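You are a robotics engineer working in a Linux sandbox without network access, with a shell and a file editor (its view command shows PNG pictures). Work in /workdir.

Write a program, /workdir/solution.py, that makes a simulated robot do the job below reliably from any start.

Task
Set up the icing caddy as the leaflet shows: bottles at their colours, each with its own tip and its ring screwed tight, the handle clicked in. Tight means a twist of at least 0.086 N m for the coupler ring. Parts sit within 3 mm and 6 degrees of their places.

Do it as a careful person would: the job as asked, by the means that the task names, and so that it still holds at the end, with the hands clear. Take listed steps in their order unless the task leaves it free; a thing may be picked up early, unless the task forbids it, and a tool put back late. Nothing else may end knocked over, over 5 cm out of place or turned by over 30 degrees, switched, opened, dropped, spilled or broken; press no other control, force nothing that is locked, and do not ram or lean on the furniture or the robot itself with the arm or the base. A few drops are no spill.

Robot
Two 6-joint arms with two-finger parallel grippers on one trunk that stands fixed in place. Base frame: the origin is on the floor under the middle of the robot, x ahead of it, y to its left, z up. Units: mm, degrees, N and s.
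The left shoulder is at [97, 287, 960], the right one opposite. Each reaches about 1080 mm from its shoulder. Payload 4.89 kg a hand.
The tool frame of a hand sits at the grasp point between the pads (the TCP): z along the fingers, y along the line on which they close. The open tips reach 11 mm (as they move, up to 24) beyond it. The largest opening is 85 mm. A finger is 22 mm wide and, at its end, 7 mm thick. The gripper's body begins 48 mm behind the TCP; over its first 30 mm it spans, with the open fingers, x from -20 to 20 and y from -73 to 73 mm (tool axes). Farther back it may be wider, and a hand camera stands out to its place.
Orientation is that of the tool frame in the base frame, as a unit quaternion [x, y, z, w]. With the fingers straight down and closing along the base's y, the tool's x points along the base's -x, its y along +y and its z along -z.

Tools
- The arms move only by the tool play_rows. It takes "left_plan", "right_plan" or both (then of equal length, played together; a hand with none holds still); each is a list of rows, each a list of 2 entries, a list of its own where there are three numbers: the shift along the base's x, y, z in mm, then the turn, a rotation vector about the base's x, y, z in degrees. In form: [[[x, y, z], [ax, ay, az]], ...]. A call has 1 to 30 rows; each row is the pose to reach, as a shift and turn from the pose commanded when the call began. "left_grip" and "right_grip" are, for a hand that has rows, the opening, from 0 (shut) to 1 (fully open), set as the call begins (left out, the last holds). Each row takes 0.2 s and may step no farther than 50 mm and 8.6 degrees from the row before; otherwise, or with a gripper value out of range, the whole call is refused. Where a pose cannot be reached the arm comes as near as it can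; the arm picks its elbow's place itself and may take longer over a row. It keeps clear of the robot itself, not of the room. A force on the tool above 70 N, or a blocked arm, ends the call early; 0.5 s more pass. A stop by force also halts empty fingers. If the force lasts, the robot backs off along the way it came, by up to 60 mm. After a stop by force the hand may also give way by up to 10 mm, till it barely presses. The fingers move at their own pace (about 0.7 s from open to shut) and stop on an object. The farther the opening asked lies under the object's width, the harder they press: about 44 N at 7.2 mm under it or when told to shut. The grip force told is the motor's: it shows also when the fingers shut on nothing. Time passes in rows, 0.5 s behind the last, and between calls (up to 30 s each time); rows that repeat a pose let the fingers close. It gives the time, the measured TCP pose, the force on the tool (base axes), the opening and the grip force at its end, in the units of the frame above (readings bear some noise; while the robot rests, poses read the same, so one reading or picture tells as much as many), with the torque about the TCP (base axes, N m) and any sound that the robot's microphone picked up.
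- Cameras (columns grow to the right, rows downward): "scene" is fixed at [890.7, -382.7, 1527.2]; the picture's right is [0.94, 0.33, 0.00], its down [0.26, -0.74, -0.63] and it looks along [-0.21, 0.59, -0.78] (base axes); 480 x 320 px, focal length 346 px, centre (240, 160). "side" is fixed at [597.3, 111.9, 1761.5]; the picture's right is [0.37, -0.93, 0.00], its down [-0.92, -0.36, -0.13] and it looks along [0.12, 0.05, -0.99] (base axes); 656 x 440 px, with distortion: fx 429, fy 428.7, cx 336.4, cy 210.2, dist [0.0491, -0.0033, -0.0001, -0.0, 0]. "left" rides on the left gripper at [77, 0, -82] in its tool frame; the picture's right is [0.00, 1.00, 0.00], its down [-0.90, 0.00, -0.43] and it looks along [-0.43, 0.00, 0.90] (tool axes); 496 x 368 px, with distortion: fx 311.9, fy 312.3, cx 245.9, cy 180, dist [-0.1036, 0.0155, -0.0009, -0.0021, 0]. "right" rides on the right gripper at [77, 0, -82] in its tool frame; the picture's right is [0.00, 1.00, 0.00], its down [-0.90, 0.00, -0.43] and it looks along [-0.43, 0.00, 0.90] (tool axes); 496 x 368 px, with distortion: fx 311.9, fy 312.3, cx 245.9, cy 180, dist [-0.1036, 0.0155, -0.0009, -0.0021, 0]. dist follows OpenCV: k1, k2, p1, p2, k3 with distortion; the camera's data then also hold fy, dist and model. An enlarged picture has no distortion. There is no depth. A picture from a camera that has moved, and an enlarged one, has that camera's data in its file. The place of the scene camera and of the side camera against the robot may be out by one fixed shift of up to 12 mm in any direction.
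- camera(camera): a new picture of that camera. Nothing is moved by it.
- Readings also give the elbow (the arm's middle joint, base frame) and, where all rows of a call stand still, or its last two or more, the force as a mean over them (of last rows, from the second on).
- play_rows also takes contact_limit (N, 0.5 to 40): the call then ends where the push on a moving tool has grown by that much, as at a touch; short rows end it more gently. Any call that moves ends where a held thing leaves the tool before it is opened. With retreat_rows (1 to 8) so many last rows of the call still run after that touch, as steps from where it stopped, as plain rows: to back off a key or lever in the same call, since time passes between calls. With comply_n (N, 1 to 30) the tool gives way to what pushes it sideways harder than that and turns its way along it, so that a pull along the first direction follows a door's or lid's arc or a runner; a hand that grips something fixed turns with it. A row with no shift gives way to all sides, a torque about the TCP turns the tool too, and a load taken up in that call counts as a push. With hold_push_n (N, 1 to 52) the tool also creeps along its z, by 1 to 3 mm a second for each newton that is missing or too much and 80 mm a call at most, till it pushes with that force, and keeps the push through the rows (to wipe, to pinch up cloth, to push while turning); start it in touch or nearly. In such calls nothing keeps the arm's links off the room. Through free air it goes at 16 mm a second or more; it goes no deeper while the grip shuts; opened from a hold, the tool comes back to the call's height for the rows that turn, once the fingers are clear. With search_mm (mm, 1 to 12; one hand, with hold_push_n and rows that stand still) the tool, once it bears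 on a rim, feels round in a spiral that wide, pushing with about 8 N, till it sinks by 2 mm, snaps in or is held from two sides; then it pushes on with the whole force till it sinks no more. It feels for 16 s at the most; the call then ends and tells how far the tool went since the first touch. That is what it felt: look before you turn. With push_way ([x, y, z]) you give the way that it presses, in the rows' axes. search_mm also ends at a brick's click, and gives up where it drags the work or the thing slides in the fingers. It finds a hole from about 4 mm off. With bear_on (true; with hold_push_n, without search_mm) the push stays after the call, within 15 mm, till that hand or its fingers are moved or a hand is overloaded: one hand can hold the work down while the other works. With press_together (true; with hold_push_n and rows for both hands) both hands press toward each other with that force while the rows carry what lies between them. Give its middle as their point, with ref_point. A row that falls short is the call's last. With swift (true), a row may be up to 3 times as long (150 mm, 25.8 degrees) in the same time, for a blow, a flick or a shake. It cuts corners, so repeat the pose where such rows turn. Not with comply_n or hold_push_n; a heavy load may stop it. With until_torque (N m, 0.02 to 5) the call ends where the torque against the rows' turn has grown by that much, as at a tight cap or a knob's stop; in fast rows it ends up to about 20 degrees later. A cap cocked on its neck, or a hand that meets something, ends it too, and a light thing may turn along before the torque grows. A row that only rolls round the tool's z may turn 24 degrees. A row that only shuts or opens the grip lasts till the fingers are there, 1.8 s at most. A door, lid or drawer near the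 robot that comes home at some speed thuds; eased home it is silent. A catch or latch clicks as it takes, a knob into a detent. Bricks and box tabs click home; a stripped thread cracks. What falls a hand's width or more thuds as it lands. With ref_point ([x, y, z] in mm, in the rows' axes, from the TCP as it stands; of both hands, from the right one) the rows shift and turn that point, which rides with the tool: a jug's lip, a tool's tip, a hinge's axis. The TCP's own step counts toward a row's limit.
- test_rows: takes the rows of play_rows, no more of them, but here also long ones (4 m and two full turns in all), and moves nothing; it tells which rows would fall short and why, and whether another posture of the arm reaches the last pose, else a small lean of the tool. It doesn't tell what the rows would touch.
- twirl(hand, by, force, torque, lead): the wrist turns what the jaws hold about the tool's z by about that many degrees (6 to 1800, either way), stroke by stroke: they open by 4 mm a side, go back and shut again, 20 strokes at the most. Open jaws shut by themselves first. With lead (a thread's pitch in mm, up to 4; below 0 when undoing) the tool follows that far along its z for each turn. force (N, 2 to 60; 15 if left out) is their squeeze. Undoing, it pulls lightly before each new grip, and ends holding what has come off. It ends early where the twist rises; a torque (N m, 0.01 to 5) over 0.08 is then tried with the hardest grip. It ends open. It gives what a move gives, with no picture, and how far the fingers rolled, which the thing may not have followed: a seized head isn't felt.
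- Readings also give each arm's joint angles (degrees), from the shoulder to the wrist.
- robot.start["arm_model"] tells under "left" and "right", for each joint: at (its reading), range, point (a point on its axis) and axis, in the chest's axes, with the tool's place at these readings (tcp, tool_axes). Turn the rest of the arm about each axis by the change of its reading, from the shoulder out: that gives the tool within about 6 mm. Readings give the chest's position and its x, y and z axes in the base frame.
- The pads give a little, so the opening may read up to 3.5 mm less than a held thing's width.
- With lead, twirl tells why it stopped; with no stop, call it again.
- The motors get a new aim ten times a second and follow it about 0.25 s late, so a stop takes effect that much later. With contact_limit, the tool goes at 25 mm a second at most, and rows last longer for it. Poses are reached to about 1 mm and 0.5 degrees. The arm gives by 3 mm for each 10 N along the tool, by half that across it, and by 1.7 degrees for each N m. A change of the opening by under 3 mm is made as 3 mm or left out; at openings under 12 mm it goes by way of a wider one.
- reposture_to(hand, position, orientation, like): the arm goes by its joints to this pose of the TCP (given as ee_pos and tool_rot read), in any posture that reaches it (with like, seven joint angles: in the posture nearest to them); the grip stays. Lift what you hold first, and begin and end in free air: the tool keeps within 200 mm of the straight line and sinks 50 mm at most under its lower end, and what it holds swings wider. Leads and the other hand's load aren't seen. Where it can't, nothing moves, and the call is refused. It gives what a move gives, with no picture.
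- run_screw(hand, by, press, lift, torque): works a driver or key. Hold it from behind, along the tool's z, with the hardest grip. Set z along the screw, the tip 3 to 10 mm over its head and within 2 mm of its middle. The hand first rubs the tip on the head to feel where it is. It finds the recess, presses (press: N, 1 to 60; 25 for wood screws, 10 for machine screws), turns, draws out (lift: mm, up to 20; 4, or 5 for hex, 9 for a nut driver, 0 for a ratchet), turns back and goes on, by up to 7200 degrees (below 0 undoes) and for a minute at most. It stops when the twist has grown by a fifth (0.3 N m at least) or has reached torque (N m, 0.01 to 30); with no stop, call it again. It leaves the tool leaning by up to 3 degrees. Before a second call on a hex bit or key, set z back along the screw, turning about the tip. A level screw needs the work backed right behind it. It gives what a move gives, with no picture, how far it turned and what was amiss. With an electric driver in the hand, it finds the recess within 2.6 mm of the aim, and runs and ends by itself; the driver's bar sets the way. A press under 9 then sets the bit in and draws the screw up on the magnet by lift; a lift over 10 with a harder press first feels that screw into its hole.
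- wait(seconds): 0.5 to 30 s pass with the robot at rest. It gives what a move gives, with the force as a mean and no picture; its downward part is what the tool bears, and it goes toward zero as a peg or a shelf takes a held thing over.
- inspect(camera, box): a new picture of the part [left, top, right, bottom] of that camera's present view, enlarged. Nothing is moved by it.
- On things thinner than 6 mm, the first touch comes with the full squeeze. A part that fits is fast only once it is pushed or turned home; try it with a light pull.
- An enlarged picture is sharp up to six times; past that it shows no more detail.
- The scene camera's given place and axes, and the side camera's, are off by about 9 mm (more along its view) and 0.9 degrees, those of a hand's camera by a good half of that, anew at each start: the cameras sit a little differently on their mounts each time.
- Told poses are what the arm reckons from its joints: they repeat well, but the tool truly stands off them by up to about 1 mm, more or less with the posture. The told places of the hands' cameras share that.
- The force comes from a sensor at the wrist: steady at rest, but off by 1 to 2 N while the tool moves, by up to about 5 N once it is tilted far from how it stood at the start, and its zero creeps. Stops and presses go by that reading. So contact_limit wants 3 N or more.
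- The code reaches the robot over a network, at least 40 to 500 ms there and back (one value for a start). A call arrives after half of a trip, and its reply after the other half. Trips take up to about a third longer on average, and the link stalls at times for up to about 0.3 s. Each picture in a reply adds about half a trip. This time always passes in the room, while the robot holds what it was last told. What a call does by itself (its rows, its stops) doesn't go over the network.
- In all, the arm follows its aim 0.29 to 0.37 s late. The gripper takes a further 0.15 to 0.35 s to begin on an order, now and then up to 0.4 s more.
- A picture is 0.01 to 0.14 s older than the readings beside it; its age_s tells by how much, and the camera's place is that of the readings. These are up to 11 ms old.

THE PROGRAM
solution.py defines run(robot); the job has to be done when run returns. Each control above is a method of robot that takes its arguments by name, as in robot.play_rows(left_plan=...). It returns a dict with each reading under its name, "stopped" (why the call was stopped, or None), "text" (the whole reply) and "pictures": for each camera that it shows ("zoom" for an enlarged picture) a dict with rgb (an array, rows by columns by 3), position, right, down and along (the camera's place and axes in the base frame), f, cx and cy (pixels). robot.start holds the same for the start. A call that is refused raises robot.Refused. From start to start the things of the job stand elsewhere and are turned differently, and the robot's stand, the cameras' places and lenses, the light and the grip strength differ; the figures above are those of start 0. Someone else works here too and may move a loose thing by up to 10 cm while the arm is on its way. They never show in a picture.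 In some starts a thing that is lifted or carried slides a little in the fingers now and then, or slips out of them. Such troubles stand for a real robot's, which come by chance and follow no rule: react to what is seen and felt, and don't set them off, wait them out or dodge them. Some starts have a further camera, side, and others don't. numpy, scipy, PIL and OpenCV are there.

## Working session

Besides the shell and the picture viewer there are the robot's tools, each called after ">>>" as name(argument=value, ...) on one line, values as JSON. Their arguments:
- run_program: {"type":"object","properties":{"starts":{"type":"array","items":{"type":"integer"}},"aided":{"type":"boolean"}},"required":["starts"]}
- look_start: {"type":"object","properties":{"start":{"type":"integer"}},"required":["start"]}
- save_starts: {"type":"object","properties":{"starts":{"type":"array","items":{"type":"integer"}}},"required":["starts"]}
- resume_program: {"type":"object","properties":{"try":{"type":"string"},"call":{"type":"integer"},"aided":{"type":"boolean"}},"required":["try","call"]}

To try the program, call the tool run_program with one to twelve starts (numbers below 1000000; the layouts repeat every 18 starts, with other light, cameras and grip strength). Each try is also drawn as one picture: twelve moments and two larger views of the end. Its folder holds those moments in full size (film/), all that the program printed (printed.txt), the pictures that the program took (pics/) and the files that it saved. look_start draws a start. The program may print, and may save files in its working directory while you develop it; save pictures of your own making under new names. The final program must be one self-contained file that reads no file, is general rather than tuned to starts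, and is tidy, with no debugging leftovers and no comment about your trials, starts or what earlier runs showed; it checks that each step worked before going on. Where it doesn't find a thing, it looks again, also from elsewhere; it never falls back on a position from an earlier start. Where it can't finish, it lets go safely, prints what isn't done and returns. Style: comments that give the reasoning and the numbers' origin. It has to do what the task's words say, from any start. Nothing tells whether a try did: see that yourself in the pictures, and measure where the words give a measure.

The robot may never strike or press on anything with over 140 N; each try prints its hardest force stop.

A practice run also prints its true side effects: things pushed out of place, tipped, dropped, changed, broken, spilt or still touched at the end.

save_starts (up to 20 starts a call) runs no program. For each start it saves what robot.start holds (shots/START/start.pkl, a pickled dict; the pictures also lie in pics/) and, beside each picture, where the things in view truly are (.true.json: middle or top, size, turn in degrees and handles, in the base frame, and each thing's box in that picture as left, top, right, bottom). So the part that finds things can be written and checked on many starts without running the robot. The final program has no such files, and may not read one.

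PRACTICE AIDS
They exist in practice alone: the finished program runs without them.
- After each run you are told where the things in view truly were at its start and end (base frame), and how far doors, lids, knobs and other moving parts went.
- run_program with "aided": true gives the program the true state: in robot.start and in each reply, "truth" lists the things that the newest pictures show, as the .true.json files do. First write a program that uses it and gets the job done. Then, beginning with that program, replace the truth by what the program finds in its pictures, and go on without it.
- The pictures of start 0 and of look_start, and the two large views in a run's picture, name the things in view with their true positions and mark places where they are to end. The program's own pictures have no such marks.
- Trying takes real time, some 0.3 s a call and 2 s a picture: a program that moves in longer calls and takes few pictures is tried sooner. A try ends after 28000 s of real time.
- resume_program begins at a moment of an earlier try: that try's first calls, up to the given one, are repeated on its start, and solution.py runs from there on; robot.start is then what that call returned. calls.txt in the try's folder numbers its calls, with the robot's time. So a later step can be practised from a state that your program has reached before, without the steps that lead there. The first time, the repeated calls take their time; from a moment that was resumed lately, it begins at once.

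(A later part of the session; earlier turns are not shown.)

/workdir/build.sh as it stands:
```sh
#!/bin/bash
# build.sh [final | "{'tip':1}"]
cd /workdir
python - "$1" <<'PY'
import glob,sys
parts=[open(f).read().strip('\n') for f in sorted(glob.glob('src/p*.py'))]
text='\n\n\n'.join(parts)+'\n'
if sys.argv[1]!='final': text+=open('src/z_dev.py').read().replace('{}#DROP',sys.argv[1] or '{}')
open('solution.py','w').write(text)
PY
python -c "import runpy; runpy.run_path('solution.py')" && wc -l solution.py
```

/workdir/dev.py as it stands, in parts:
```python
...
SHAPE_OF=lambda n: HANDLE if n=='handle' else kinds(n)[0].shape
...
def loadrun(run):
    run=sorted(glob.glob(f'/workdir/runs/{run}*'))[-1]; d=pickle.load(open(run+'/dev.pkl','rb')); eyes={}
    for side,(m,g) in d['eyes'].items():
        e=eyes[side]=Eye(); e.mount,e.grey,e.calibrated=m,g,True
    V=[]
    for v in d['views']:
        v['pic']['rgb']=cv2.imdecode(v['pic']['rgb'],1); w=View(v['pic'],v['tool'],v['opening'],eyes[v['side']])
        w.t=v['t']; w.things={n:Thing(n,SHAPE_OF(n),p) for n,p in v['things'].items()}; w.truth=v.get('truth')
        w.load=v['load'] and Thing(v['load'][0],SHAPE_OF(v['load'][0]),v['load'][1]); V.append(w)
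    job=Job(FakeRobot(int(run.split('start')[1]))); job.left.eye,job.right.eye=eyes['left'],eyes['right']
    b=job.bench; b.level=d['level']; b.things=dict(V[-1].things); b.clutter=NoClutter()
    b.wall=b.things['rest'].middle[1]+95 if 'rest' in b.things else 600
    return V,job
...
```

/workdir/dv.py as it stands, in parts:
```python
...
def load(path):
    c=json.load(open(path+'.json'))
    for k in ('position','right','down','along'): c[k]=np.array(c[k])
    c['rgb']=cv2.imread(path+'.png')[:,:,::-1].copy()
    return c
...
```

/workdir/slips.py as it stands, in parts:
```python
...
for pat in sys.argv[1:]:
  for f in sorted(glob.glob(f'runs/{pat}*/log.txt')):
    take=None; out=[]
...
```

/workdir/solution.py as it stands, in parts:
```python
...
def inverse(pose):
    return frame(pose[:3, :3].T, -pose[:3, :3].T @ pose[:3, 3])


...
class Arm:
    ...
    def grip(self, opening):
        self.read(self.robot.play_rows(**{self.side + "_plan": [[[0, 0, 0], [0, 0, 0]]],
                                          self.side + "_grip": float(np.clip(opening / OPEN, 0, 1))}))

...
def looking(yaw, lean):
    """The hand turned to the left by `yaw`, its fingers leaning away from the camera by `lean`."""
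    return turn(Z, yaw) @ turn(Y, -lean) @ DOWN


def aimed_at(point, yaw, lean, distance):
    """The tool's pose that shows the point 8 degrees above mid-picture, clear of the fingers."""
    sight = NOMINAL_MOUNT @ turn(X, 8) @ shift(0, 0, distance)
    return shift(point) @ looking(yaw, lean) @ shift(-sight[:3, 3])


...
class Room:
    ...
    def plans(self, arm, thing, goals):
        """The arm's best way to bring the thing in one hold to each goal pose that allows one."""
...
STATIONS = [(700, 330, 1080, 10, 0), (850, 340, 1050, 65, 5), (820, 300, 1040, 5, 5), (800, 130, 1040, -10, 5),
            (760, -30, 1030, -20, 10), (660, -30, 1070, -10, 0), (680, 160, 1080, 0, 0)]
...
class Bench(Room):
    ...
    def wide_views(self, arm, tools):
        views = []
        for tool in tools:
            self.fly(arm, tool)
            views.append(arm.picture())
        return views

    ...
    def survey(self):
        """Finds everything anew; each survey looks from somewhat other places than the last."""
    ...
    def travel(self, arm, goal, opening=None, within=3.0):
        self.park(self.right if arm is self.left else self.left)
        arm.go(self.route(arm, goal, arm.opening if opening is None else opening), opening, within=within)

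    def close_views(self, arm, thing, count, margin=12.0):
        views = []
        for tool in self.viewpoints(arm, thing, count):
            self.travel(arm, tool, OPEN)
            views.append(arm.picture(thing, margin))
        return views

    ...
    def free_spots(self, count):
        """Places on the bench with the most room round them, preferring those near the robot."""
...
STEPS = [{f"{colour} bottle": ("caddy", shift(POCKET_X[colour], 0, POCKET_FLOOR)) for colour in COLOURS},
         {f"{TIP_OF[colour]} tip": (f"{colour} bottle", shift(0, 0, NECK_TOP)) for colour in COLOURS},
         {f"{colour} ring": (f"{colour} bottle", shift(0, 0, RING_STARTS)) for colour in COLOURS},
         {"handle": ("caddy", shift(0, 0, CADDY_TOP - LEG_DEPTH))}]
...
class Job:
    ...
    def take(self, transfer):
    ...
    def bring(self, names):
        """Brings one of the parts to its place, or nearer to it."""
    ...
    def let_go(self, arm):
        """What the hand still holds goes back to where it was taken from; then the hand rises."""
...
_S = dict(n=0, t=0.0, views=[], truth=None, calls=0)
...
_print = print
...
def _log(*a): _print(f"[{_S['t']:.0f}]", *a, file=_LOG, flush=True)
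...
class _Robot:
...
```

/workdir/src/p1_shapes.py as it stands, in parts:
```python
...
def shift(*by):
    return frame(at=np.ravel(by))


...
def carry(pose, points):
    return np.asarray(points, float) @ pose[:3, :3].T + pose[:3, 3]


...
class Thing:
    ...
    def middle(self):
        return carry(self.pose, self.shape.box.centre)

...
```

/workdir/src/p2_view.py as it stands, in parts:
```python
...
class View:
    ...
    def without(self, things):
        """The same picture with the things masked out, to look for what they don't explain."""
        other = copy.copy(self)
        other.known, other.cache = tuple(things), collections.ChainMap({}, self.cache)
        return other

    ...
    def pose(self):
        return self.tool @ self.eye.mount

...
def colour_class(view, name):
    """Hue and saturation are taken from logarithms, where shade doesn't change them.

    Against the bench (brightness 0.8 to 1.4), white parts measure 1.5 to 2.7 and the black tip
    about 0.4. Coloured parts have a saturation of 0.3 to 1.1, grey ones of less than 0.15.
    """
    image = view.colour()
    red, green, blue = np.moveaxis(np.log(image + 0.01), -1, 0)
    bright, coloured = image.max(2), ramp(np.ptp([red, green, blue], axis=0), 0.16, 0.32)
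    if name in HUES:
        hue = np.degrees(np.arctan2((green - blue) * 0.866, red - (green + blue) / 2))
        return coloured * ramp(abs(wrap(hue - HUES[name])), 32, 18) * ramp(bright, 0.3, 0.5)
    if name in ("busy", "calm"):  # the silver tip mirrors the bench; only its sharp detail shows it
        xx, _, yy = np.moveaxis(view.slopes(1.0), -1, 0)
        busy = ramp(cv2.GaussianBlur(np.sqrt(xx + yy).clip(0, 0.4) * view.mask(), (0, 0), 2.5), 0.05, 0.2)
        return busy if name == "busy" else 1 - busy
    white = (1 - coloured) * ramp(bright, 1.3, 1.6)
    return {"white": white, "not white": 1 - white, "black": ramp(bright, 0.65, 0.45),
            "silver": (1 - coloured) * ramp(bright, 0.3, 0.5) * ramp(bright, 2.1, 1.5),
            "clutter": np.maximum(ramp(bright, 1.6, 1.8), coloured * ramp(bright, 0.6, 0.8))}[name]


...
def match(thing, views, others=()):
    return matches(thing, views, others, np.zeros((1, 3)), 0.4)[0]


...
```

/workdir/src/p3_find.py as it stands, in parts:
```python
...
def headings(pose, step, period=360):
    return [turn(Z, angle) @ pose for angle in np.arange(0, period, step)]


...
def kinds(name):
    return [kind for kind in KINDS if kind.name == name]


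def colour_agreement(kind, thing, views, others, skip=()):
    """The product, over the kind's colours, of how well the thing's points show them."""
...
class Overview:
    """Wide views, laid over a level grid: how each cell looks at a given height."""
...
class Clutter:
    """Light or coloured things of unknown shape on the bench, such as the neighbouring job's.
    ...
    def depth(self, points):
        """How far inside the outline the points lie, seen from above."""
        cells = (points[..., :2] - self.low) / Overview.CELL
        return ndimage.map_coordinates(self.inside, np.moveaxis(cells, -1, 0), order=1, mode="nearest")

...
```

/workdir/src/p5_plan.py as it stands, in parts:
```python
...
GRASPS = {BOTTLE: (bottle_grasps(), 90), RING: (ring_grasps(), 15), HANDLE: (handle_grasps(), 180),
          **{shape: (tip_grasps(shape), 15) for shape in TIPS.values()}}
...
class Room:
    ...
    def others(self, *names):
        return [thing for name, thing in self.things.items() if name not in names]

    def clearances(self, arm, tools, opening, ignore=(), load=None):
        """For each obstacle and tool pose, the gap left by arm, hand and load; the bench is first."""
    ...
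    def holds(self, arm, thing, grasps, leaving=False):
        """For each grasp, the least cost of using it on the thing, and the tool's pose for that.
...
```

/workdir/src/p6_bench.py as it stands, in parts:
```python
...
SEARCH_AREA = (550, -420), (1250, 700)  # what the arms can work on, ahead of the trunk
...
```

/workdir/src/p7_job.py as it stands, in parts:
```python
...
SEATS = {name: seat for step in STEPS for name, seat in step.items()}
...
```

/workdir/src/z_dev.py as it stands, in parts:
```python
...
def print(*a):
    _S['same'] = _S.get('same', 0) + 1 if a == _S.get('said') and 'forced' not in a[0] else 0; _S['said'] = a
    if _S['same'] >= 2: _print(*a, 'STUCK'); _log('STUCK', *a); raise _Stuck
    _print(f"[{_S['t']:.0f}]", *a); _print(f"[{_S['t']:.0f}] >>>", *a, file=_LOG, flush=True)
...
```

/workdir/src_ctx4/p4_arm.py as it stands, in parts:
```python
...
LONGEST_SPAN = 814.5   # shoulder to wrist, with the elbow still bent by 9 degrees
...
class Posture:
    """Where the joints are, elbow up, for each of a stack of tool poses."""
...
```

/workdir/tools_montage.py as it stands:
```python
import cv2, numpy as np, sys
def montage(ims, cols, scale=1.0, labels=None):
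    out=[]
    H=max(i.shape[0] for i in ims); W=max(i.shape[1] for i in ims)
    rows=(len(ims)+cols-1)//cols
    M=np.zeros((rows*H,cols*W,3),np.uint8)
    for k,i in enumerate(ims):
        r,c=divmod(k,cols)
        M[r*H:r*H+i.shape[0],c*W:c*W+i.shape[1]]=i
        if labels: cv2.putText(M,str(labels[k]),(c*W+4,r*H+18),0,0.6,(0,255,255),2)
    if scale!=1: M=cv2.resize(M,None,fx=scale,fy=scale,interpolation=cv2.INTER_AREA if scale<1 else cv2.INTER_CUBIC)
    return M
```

View /workdir/v/a.png

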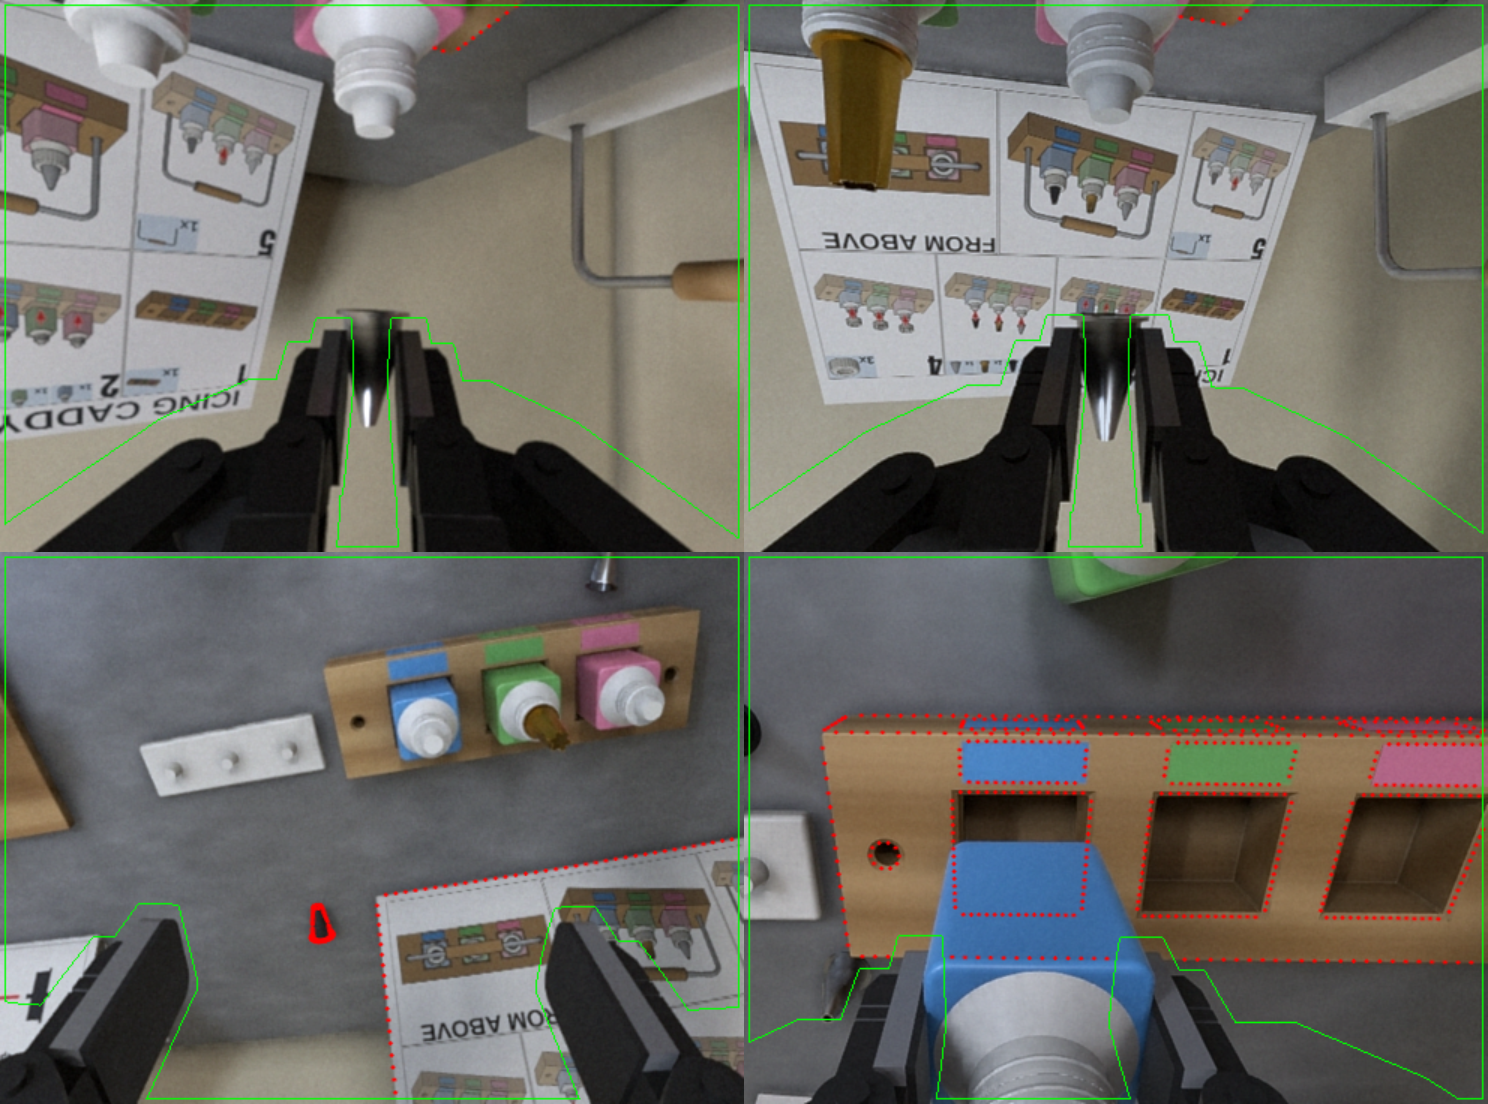

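```bash
cd /workdir && cat >> dev.py <<'EOF'
def prep(run,t=1e9):
    """the bench as it was believed at the end of the last survey before t, with clutter"""
    V,job=loadrun(run); b=job.bench
    W=[v for v in V if v.dist is not None and v.load is None and v.opening>80 and v.side_ok and v.t<=t][-9:]
    b.things=dict([v for v in V if v.t<=t][-1].things); b.wall=b.things['rest'].middle[1]+95
    first=[v for v in V if 'handle' in v.things][0].things
    b.ground=np.vstack([carry(x.pose,x.shape.bounds)[:,:2] for n,x in first.items() if n!='leaflet' and 'tip' not in n])
    ov=Overview(W,*SEARCH_AREA); b.clutter=Clutter(ov.without([x for x in b.others() if 'tip' not in x.name]),b.level)
    return V,job,b,W,ov
EOF
sed -i "s/w.t=v\['t'\];/w.t=v['t']; w.side_ok=v['side']=='left';/" dev.py
cat > t_x.py <<'EOF'
from dev import *
V,job,b,W,ov=prep('020_start50')
print({n:t.middle.round() for n,t in b.things.items() if 'tip' in n or n=='leaflet'})
t=b.things['black tip']; print(t.pose[:3,2],b.clutter.depth(t.middle[None]))
G=GRASPS[t.shape][0]
for arm in(job.left,job.right):
    c,tools=b.holds(arm,t,G); print(arm.side,np.isfinite(c).sum())
    var=np.array(headings(np.eye(4),15)); T=(t.pose@var[None]@np.array([g.pose for g in G])[:,None]); ok=(T[...,2,2]<.1)&(abs(T[...,2,1])<.1); T=T[ok]
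    P=Posture(arm,T); P2=Posture(arm,shift(0,0,65)@T); r=P.sound&(P.span<LONGEST_SPAN)&(P2.span<LONGEST_SPAN); print(len(T),P.sound.sum(),r.sum(),P.span.min())
    if r.any():
        g=b.clearances(arm,T[r],28,['black tip']); print([n for n in['bench','wall']+[x.name for x in b.others('black tip')]+['clutter','other']],g.max(1).round(),(g<0.3).sum(1))
EOF
python t_x.py
```

```text
{'leaflet': array([1111.,  280.,  864.]), 'gold tip': array([836., 201., 850.]), 'black tip': array([1042.,    7.,  747.]), 'silver tip': array([862., -26., 767.])}
[-0.98  0.06 -0.21] [-258.6]
left 0
182 153 7 808.7811965400929
['bench', 'wall', 'caddy', 'leaflet', 'rest', 'rack', 'blue bottle', 'pink bottle', 'green bottle', 'gold tip', 'handle', 'pink ring', 'green ring', 'blue ring', 'silver tip', 'clutter', 'other'] [  2. 245.  21.  24.  25.  25. -22.  17.  -4.   3.  25.  25.  25.  25.  25. 101. 582.] [4 0 4 2 0 4 7 3 7 5 0 0 0 0 0 0 0]
right 0
182 155 1 812.208540895547
['bench', 'wall', 'caddy', 'leaflet', 'rest', 'rack', 'blue bottle', 'pink bottle', 'green bottle', 'gold tip', 'handle', 'pink ring', 'green ring', 'blue ring', 'silver tip', 'clutter', 'other'] [  2. 540.  25.  25.  25.  16.  25.  25.  25.  25.  25.  25.  25.  25.  25. -62. 439.] [0 0 0 0 0 0 0 0 0 0 0 0 0 0 0 1 0]
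```

```bash
cd /workdir && cat > t_seat.py <<'EOF'
from dev import *
import collections,re
R=collections.defaultdict(list)
for run in sys.argv[1:]:
    V,job=loadrun(run); d=sorted(glob.glob(f'runs/{run}*'))[-1]
    ts=[int(m.group(1)) for l in open(d+'/log.txt') if (m:=re.match(r'\[(\d+)\] survey',l))][:7]
    for t in ts:
        W=[v for v in V if v.dist is not None and v.load is None and v.opening>80 and v.side_ok and v.t<=t+.5][-9:]
        th=dict([v for v in V if v.t<=t+.5][-1].things); T=[x for v in W for x in v.truth]
        for n,(base,off) in SEATS.items():
            if n=='handle' or base not in th or base!='caddy' and np.linalg.norm(th[base].pose[:3,3]-(th['caddy'].pose@SEATS[base][1])[:3,3])>5: continue
            x=Thing(n,SHAPE_OF(n),th[base].pose@off)
            if n in th and np.linalg.norm(th[n].middle-x.middle)<8: x=th[n]
            key='ring' if 'ring' in n else n.replace(' ',' icing ')
            there=any(key in y['name'] and np.linalg.norm(y['centre']-x.middle)<8 for y in T)
            o=[y for k,y in th.items() if k!=n]
            R[(n if 'tip' in n else n.split()[1],there)].append((match(x,W,o),colour_agreement(kinds(n)[0],x,W,o,('busy','calm','not white'))))
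for k in sorted(R): a=np.array(R[k]); print(k,len(a),'edges',np.percentile(a[:,0],[0,50,100]),'colour',np.percentile(a[:,1],[0,50,100]),'both',np.percentile(a[:,0]*a[:,1]**.5,[0,100]))
EOF
python t_seat.py 020_start47 020_start45 020_start50 020_start48 019_start11 019_start14 019_start10 019_start3 018_start2
```

```text
('black tip', False) 16 edges [0.09 0.11 0.14] colour [0.   0.   0.05] both [0.   0.02]
('black tip', True) 15 edges [0.28 0.56 0.65] colour [0.66 0.76 0.84] both [0.22 0.58]
('bottle', False) 37 edges [-0.05  0.02  0.09] colour [0. 0. 0.] both [-0.  0.]
('bottle', True) 101 edges [0.31 0.53 0.56] colour [0.   0.54 0.81] both [0.   0.48]
('gold tip', False) 16 edges [0.09 0.11 0.14] colour [0.04 0.09 0.15] both [0.02 0.05]
('gold tip', True) 16 edges [0.23 0.5  0.54] colour [0.94 1.   1.  ] both [0.22 0.54]
('ring', False) 76 edges [0.03 0.07 0.13] colour [0.06 0.32 0.47] both [0.01 0.07]
('ring', True) 22 edges [0.26 0.41 0.43] colour [0.44 0.78 0.84] both [0.18 0.39]
('silver tip', False) 18 edges [0.12 0.14 0.17] colour [0.32 0.49 0.59] both [0.09 0.11]
('silver tip', True) 17 edges [0.13 0.42 0.51] colour [0.61 0.9  1.  ] both [0.13 0.43]
```

```bash
cd /workdir && cat > src/y_collect.txt <<'EOF'

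def run(robot):
    robot = _Robot(robot); job = Job(robot); b, arm = job.bench, job.left
    rng = np.random.default_rng(int(arm.lens['rgb'].sum()) % 99991); out = []
    b.survey(); strays = []
    pb = rng.choice([0, 0, 0.7])
    for step, p in zip(STEPS[:3], (pb, 0.7, 1)):
        for name in step:
            try:
                if name not in b.things: continue
                if rng.random() >= p:
                    if SEATS[name][0] in b.fitted | {'caddy'}: job.bring([name])
                    continue
                t = b.plans(arm, b.things[name], [shift(b.free_spots(1)[0])])
                if not t: continue
                job.take(t[0])
                on = rng.choice(['caddy', 'caddy', 'rack'] if 'bottle' not in name else ['caddy', 'caddy', 'rest'])
                half = b.things[on].shape.box.half
                spot = carry(b.things[on].pose, (rng.uniform(-1, 1) * half[0] * 0.85, rng.uniform(-1, 1) * half[1] * 0.7 + (0 if on != 'rest' else 0), 0))
                if on == 'rest': spot[1] -= 40
                goal = shift(spot[0], spot[1], b.level + (rng.uniform(135, 160) if on != 'rack' else rng.uniform(60, 130))) @ t[0].goal @ shift(-t[0].goal[:3, 3] @ t[0].goal[:3, :3])
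                b.travel(arm, goal @ inverse(arm.load.pose)); arm.load = None
                arm.grip(arm.opening + 14); arm.grip(arm.opening + 4)
                n0 = len(_S['views'])
                b.wide_views(arm, [shift(s[:3]) @ looking(*s[3:]) for s in STATIONS] + [aimed_at(b.things['caddy'].middle, yaw, 0, 370) for yaw in (-75, 75)])
                key = 'ring' if 'ring' in name else name.replace(' ', ' icing ')
                T = [x for v in _S['views'][n0:] for x in v['truth'] if key in x['name'] and all(np.linalg.norm(x['centre'] - y.middle) > 12 for y in b.others() + strays)]
                if not T: _log('GONE', name); continue
                c = np.array(T[-1]['centre']); _log('SAMPLE', name, on, c, T[-1]['tilt'])
                sh = kinds(name)[0].shape
                b.things[name] = Thing(name, sh, shift(c + rng.uniform(-5, 5, 3)) @ shift(-sh.box.centre))
                b.close_views(arm, b.things[name], 3, margin=22)
                del b.things[name]
                out.append(dict(name=name, truth=T[-1], views=[dict(v, pic=dict(v['pic'], rgb=cv2.imencode('.png', v['pic']['rgb'])[1])) for v in _S['views'][n0:]], strays=[(s.name, s.pose) for s in strays], fitted=set(b.fitted)))
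                strays.append(Thing(name, sh, shift(c) @ shift(-sh.box.centre)))
            except Setback as e:
                _log('setback', e); job.let_go(arm)
    _pickle.dump(dict(samples=out, eye=(arm.eye.mount, arm.eye.grey), level=b.level, ground=b.ground, wall=b.wall), open('samples.pkl', 'wb'))
    _print(len(out), 'samples')
EOF
./build.sh && cat src/y_collect.txt >> solution.py
```

```text
1883 solution.py
```

>>> run_program(starts=[52,53,55,57,59,60], aided=true)

```text
start 52: the program ran to its end; ended at 691 s after 313 calls; force stops 0; side effects: none; picture: runs/021_start52/film.png
truly, at the start (base frame, mm): pink icing bottle middle [808.0, 437.0, 785.0], turned -37.0 degrees; silver icing tip middle [846.0, 19.0, 757.0], turned -43.0 degrees; green icing bottle middle [741.0, 273.0, 785.0], turned -148.0 degrees; gold icing tip middle [827.0, -45.0, 757.0], turned 169.0 degrees; blue icing bottle middle [931.0, 426.0, 785.0], turned -50.0 degrees; black icing tip middle [756.0, 112.0, 757.0], turned -80.0 degrees; coupler ring middle [837.0, 77.0, 748.0], turned -117.0 degrees; coupler ring middle [719.0, 60.0, 748.0], turned -113.0 degrees; coupler ring middle [768.0, -16.0, 748.0], turned 25.0 degrees; caddy handle middle [914.0, 529.0, 819.0], turned -4.0 degrees; glass storage jar middle [469.0, 711.0, 1030.0], turned 9.0 degrees; golden syrup bottle middle [328.0, 683.0, 1031.0], turned -1.0 degrees; second golden syrup bottle flip lid middle [328.0, 682.0, 1119.0], turned to -0.0 degrees (shut 0.0, open 150.0)
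truly, at the end (base frame, mm): pink icing bottle middle [886.0, 315.0, 797.0], turned 0.0 degrees; silver icing tip middle [761.0, 176.0, 747.0], turned -69.0 degrees; green icing bottle middle [886.0, 250.0, 797.0], turned 90.0 degrees; gold icing tip middle [886.0, 249.0, 851.0], turned -176.0 degrees; blue icing bottle middle [887.0, 184.0, 797.0], turned -90.0 degrees; black icing tip middle [763.0, 339.0, 748.0], turned -104.0 degrees; coupler ring middle [881.0, 183.0, 836.0], turned -138.0 degrees; coupler ring middle [886.0, 246.0, 858.0], turned -127.0 degrees; coupler ring middle [1016.0, 168.0, 748.0], turned -63.0 degrees; caddy handle middle [914.0, 529.0, 819.0], turned -4.0 degrees; icing caddy middle [886.0, 250.0, 760.0], turned -90.0 degrees; nozzle stand middle [906.0, 25.0, 751.0], turned -90.0 degrees; leaflet middle [1131.0, 259.0, 873.0], turned -86.0 degrees; handle rest middle [914.0, 529.0, 757.0], turned -94.0 degrees
truly, parts that move: second golden syrup bottle flip lid turns from 0 (shut) to 150 (open) degrees: -0 at the start, -0 to -0 on the way, -0 at the end
4 samples

start 53: the program ran to its end; ended at 700 s after 360 calls; force stops 0; side effects: none; picture: runs/021_start53/film.png
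truly, at the start (base frame, mm): pink icing bottle middle [693.0, 478.0, 785.0], turned -83.0 degrees; silver icing tip middle [980.0, 50.0, 757.0], turned -171.0 degrees; green icing bottle middle [675.0, 399.0, 785.0], turned -17.0 degrees; gold icing tip middle [828.0, -42.0, 757.0], turned 170.0 degrees; blue icing bottle middle [928.0, 489.0, 785.0], turned -177.0 degrees; black icing tip middle [903.0, 91.0, 747.0], turned 130.0 degrees; coupler ring middle [656.0, 232.0, 748.0], turned -13.0 degrees; coupler ring middle [672.0, 131.0, 748.0], turned -57.0 degrees; coupler ring middle [682.0, 46.0, 748.0], turned 108.0 degrees; caddy handle middle [830.0, 570.0, 819.0], turned 1.0 degrees; glass storage jar middle [419.0, 761.0, 1030.0], turned 9.0 degrees; lid middle [419.0, 761.0, 1115.0], turned 9.0 degrees; golden syrup bottle middle [278.0, 733.0, 1031.0], turned -1.0 degrees; tape spool middle [808.0, -272.0, 825.0], turned 155.0 degrees; empty core middle [808.0, -272.0, 824.0], turned 108.0 degrees
truly, at the end (base frame, mm): 
6 samples

start 55: the program ran to its end; ended at 592 s after 246 calls; force stops 0; side effects: none; picture: runs/021_start55/film.png
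truly, at the start (base frame, mm): pink icing bottle middle [846.0, 372.0, 785.0], turned 104.0 degrees; silver icing tip middle [973.0, 75.0, 757.0], turned 96.0 degrees; green icing bottle middle [747.0, 357.0, 785.0], turned -132.0 degrees; gold icing tip middle [1017.0, -40.0, 757.0], turned -146.0 degrees; blue icing bottle middle [946.0, 310.0, 785.0], turned 79.0 degrees; black icing tip middle [925.0, 161.0, 757.0], turned -38.0 degrees; coupler ring middle [785.0, 7.0, 748.0], turned -118.0 degrees; coupler ring middle [704.0, 29.0, 748.0], turned -10.0 degrees; coupler ring middle [667.0, -81.0, 748.0], turned -114.0 degrees; caddy handle middle [824.0, 447.0, 819.0], turned 2.0 degrees; glass storage jar middle [419.0, 661.0, 1030.0], turned 9.0 degrees; nozzle stand middle [856.0, -25.0, 751.0], turned -90.0 degrees; tape spool middle [808.0, -372.0, 825.0], turned 155.0 degrees; empty core middle [808.0, -372.0, 824.0], turned 108.0 degrees; icing caddy middle [836.0, 200.0, 760.0], turned -90.0 degrees
truly, at the end (base frame, mm): pink icing bottle middle [837.0, 266.0, 797.0], turned 0.0 degrees; silver icing tip middle [812.0, -20.0, 747.0], turned -81.0 degrees; green icing bottle middle [836.0, 200.0, 797.0], turned -179.0 degrees; gold icing tip middle [1017.0, -40.0, 757.0], turned -146.0 degrees; blue icing bottle middle [837.0, 134.0, 797.0], turned 90.0 degrees; black icing tip middle [837.0, 134.0, 851.0], turned 92.0 degrees; coupler ring middle [784.0, 7.0, 748.0], turned -118.0 degrees; coupler ring middle [841.0, 134.0, 857.0], turned -6.0 degrees; coupler ring middle [896.0, 362.0, 757.0], turned 127.0 degrees; caddy handle middle [824.0, 447.0, 819.0], turned 2.0 degrees; icing caddy middle [836.0, 200.0, 760.0], turned -90.0 degrees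; handle rest middle [824.0, 447.0, 757.0], turned -88.0 degrees; leaflet middle [1119.0, 244.0, 873.0], turned -91.0 degrees; nozzle stand middle [856.0, -25.0, 751.0], turned -90.0 degrees
2 samples

start 57: the program ran to its end; ended at 686 s after 323 calls; force stops 0; side effects: ib ring1 on the floor; picture: runs/021_start57/film.png
truly, at the start (base frame, mm): pink icing bottle middle [825.0, 374.0, 785.0], turned -2.0 degrees; silver icing tip middle [987.0, -42.0, 767.0], turned -86.0 degrees; green icing bottle middle [823.0, 201.0, 785.0], turned -173.0 degrees; gold icing tip middle [921.0, -132.0, 757.0], turned -44.0 degrees; blue icing bottle middle [965.0, 385.0, 785.0], turned -48.0 degrees; black icing tip middle [983.0, 8.0, 767.0], turned -86.0 degrees; coupler ring middle [846.0, 73.0, 748.0], turned -100.0 degrees; coupler ring middle [882.0, -21.0, 748.0], turned -72.0 degrees; coupler ring middle [781.0, -80.0, 748.0], turned -165.0 degrees; caddy handle middle [966.0, 473.0, 819.0], turned 2.0 degrees; glass storage jar middle [519.0, 661.0, 1030.0], turned 9.0 degrees; tape spool middle [908.0, -372.0, 825.0], turned 155.0 degrees; empty core middle [908.0, -372.0, 824.0], turned 108.0 degrees
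truly, at the end (base frame, mm): 
5 samples

start 59: the program ran to its end; ended at 656 s after 313 calls; force stops 0; side effects: ib ring2 on the floor; picture: runs/021_start59/film.png
truly, at the start (base frame, mm): pink icing bottle middle [807.0, 484.0, 785.0], turned 42.0 degrees; silver icing tip middle [749.0, 48.0, 757.0], turned -153.0 degrees; green icing bottle middle [684.0, 376.0, 785.0], turned 145.0 degrees; gold icing tip middle [790.0, -43.0, 757.0], turned 152.0 degrees; blue icing bottle middle [894.0, 499.0, 785.0], turned -106.0 degrees; black icing tip middle [783.0, 103.0, 757.0], turned -53.0 degrees; coupler ring middle [741.0, 193.0, 748.0], turned 96.0 degrees; coupler ring middle [661.0, 166.0, 748.0], turned -53.0 degrees; coupler ring middle [736.0, -13.0, 748.0], turned 96.0 degrees; caddy handle middle [834.0, 584.0, 819.0], turned 5.0 degrees; lid middle [419.0, 761.0, 1115.0], turned 9.0 degrees; glass storage jar middle [419.0, 761.0, 1030.0], turned 9.0 degrees; nozzle stand middle [856.0, 75.0, 751.0], turned -90.0 degrees; tape spool middle [808.0, -272.0, 825.0], turned 155.0 degrees; empty core middle [808.0, -272.0, 824.0], turned 108.0 degrees
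truly, at the end (base frame, mm): pink icing bottle middle [837.0, 367.0, 797.0], turned 0.0 degrees; silver icing tip middle [735.0, 176.0, 747.0], turned -99.0 degrees; green icing bottle middle [705.0, 291.0, 761.0], turned -106.0 degrees; gold icing tip middle [830.0, 291.0, 769.0], turned -160.0 degrees; blue icing bottle middle [837.0, 234.0, 797.0], turned -180.0 degrees; black icing tip middle [868.0, 53.0, 767.0], turned -98.0 degrees; coupler ring middle [737.0, 200.0, 748.0], turned 86.0 degrees; coupler ring middle [926.0, 550.0, 757.0], turned 67.0 degrees; coupler ring middle [-312.0, 505.0, 8.0], turned 92.0 degrees; caddy handle middle [834.0, 584.0, 819.0], turned 5.0 degrees; icing caddy middle [836.0, 300.0, 760.0], turned -90.0 degrees; nozzle stand middle [856.0, 75.0, 751.0], turned -90.0 degrees; leaflet middle [1023.0, 221.0, 873.0], turned -83.0 degrees
6 samples

start 60: the program ran to its end; ended at 627 s after 272 calls; force stops 0; side effects: none; picture: runs/021_start60/film.png
truly, at the start (base frame, mm): pink icing bottle middle [708.0, 430.0, 785.0], turned 87.0 degrees; silver icing tip middle [856.0, 25.0, 767.0], turned -90.0 degrees; green icing bottle middle [743.0, 333.0, 785.0], turned -173.0 degrees; gold icing tip middle [800.0, -60.0, 757.0], turned 78.0 degrees; blue icing bottle middle [785.0, 439.0, 785.0], turned -25.0 degrees; black icing tip middle [759.0, 173.0, 757.0], turned 85.0 degrees; coupler ring middle [701.0, 177.0, 748.0], turned -42.0 degrees; coupler ring middle [712.0, 41.0, 748.0], turned -125.0 degrees; coupler ring middle [742.0, -55.0, 748.0], turned 136.0 degrees; caddy handle middle [799.0, 532.0, 819.0], turned -2.0 degrees; glass storage jar middle [419.0, 711.0, 1030.0],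 turned 9.0 degrees; golden syrup bottle middle [278.0, 683.0, 1031.0], turned -1.0 degrees; nozzle stand middle [856.0, 25.0, 751.0], turned -90.0 degrees; handle rest middle [799.0, 532.0, 757.0], turned -92.0 degrees; tape spool middle [808.0, -322.0, 825.0], turned 155.0 degrees; empty core middle [808.0, -322.0, 824.0], turned 108.0 degrees
truly, at the end (base frame, mm): pink icing bottle middle [693.0, 492.0, 785.0], turned 82.0 degrees; silver icing tip middle [856.0, 25.0, 767.0], turned -90.0 degrees; green icing bottle middle [893.0, 426.0, 761.0], turned -12.0 degrees; gold icing tip middle [876.0, -117.0, 757.0], turned 76.0 degrees; blue icing bottle middle [836.0, 184.0, 797.0], turned 0.0 degrees; black icing tip middle [836.0, 184.0, 851.0], turned 71.0 degrees; coupler ring middle [838.0, 313.0, 760.0], turned -19.0 degrees; coupler ring middle [832.0, 253.0, 760.0], turned 79.0 degrees; coupler ring middle [859.0, 324.0, 788.0], turned 137.0 degrees; caddy handle middle [800.0, 534.0, 819.0], turned -2.0 degrees; icing caddy middle [836.0, 250.0, 760.0], turned -90.0 degrees; handle rest middle [800.0, 534.0, 757.0], turned -92.0 degrees; leaflet middle [1033.0, 142.0, 873.0], turned -101.0 degrees; nozzle stand middle [856.0, 25.0, 751.0], turned -90.0 degrees
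4 samples
```

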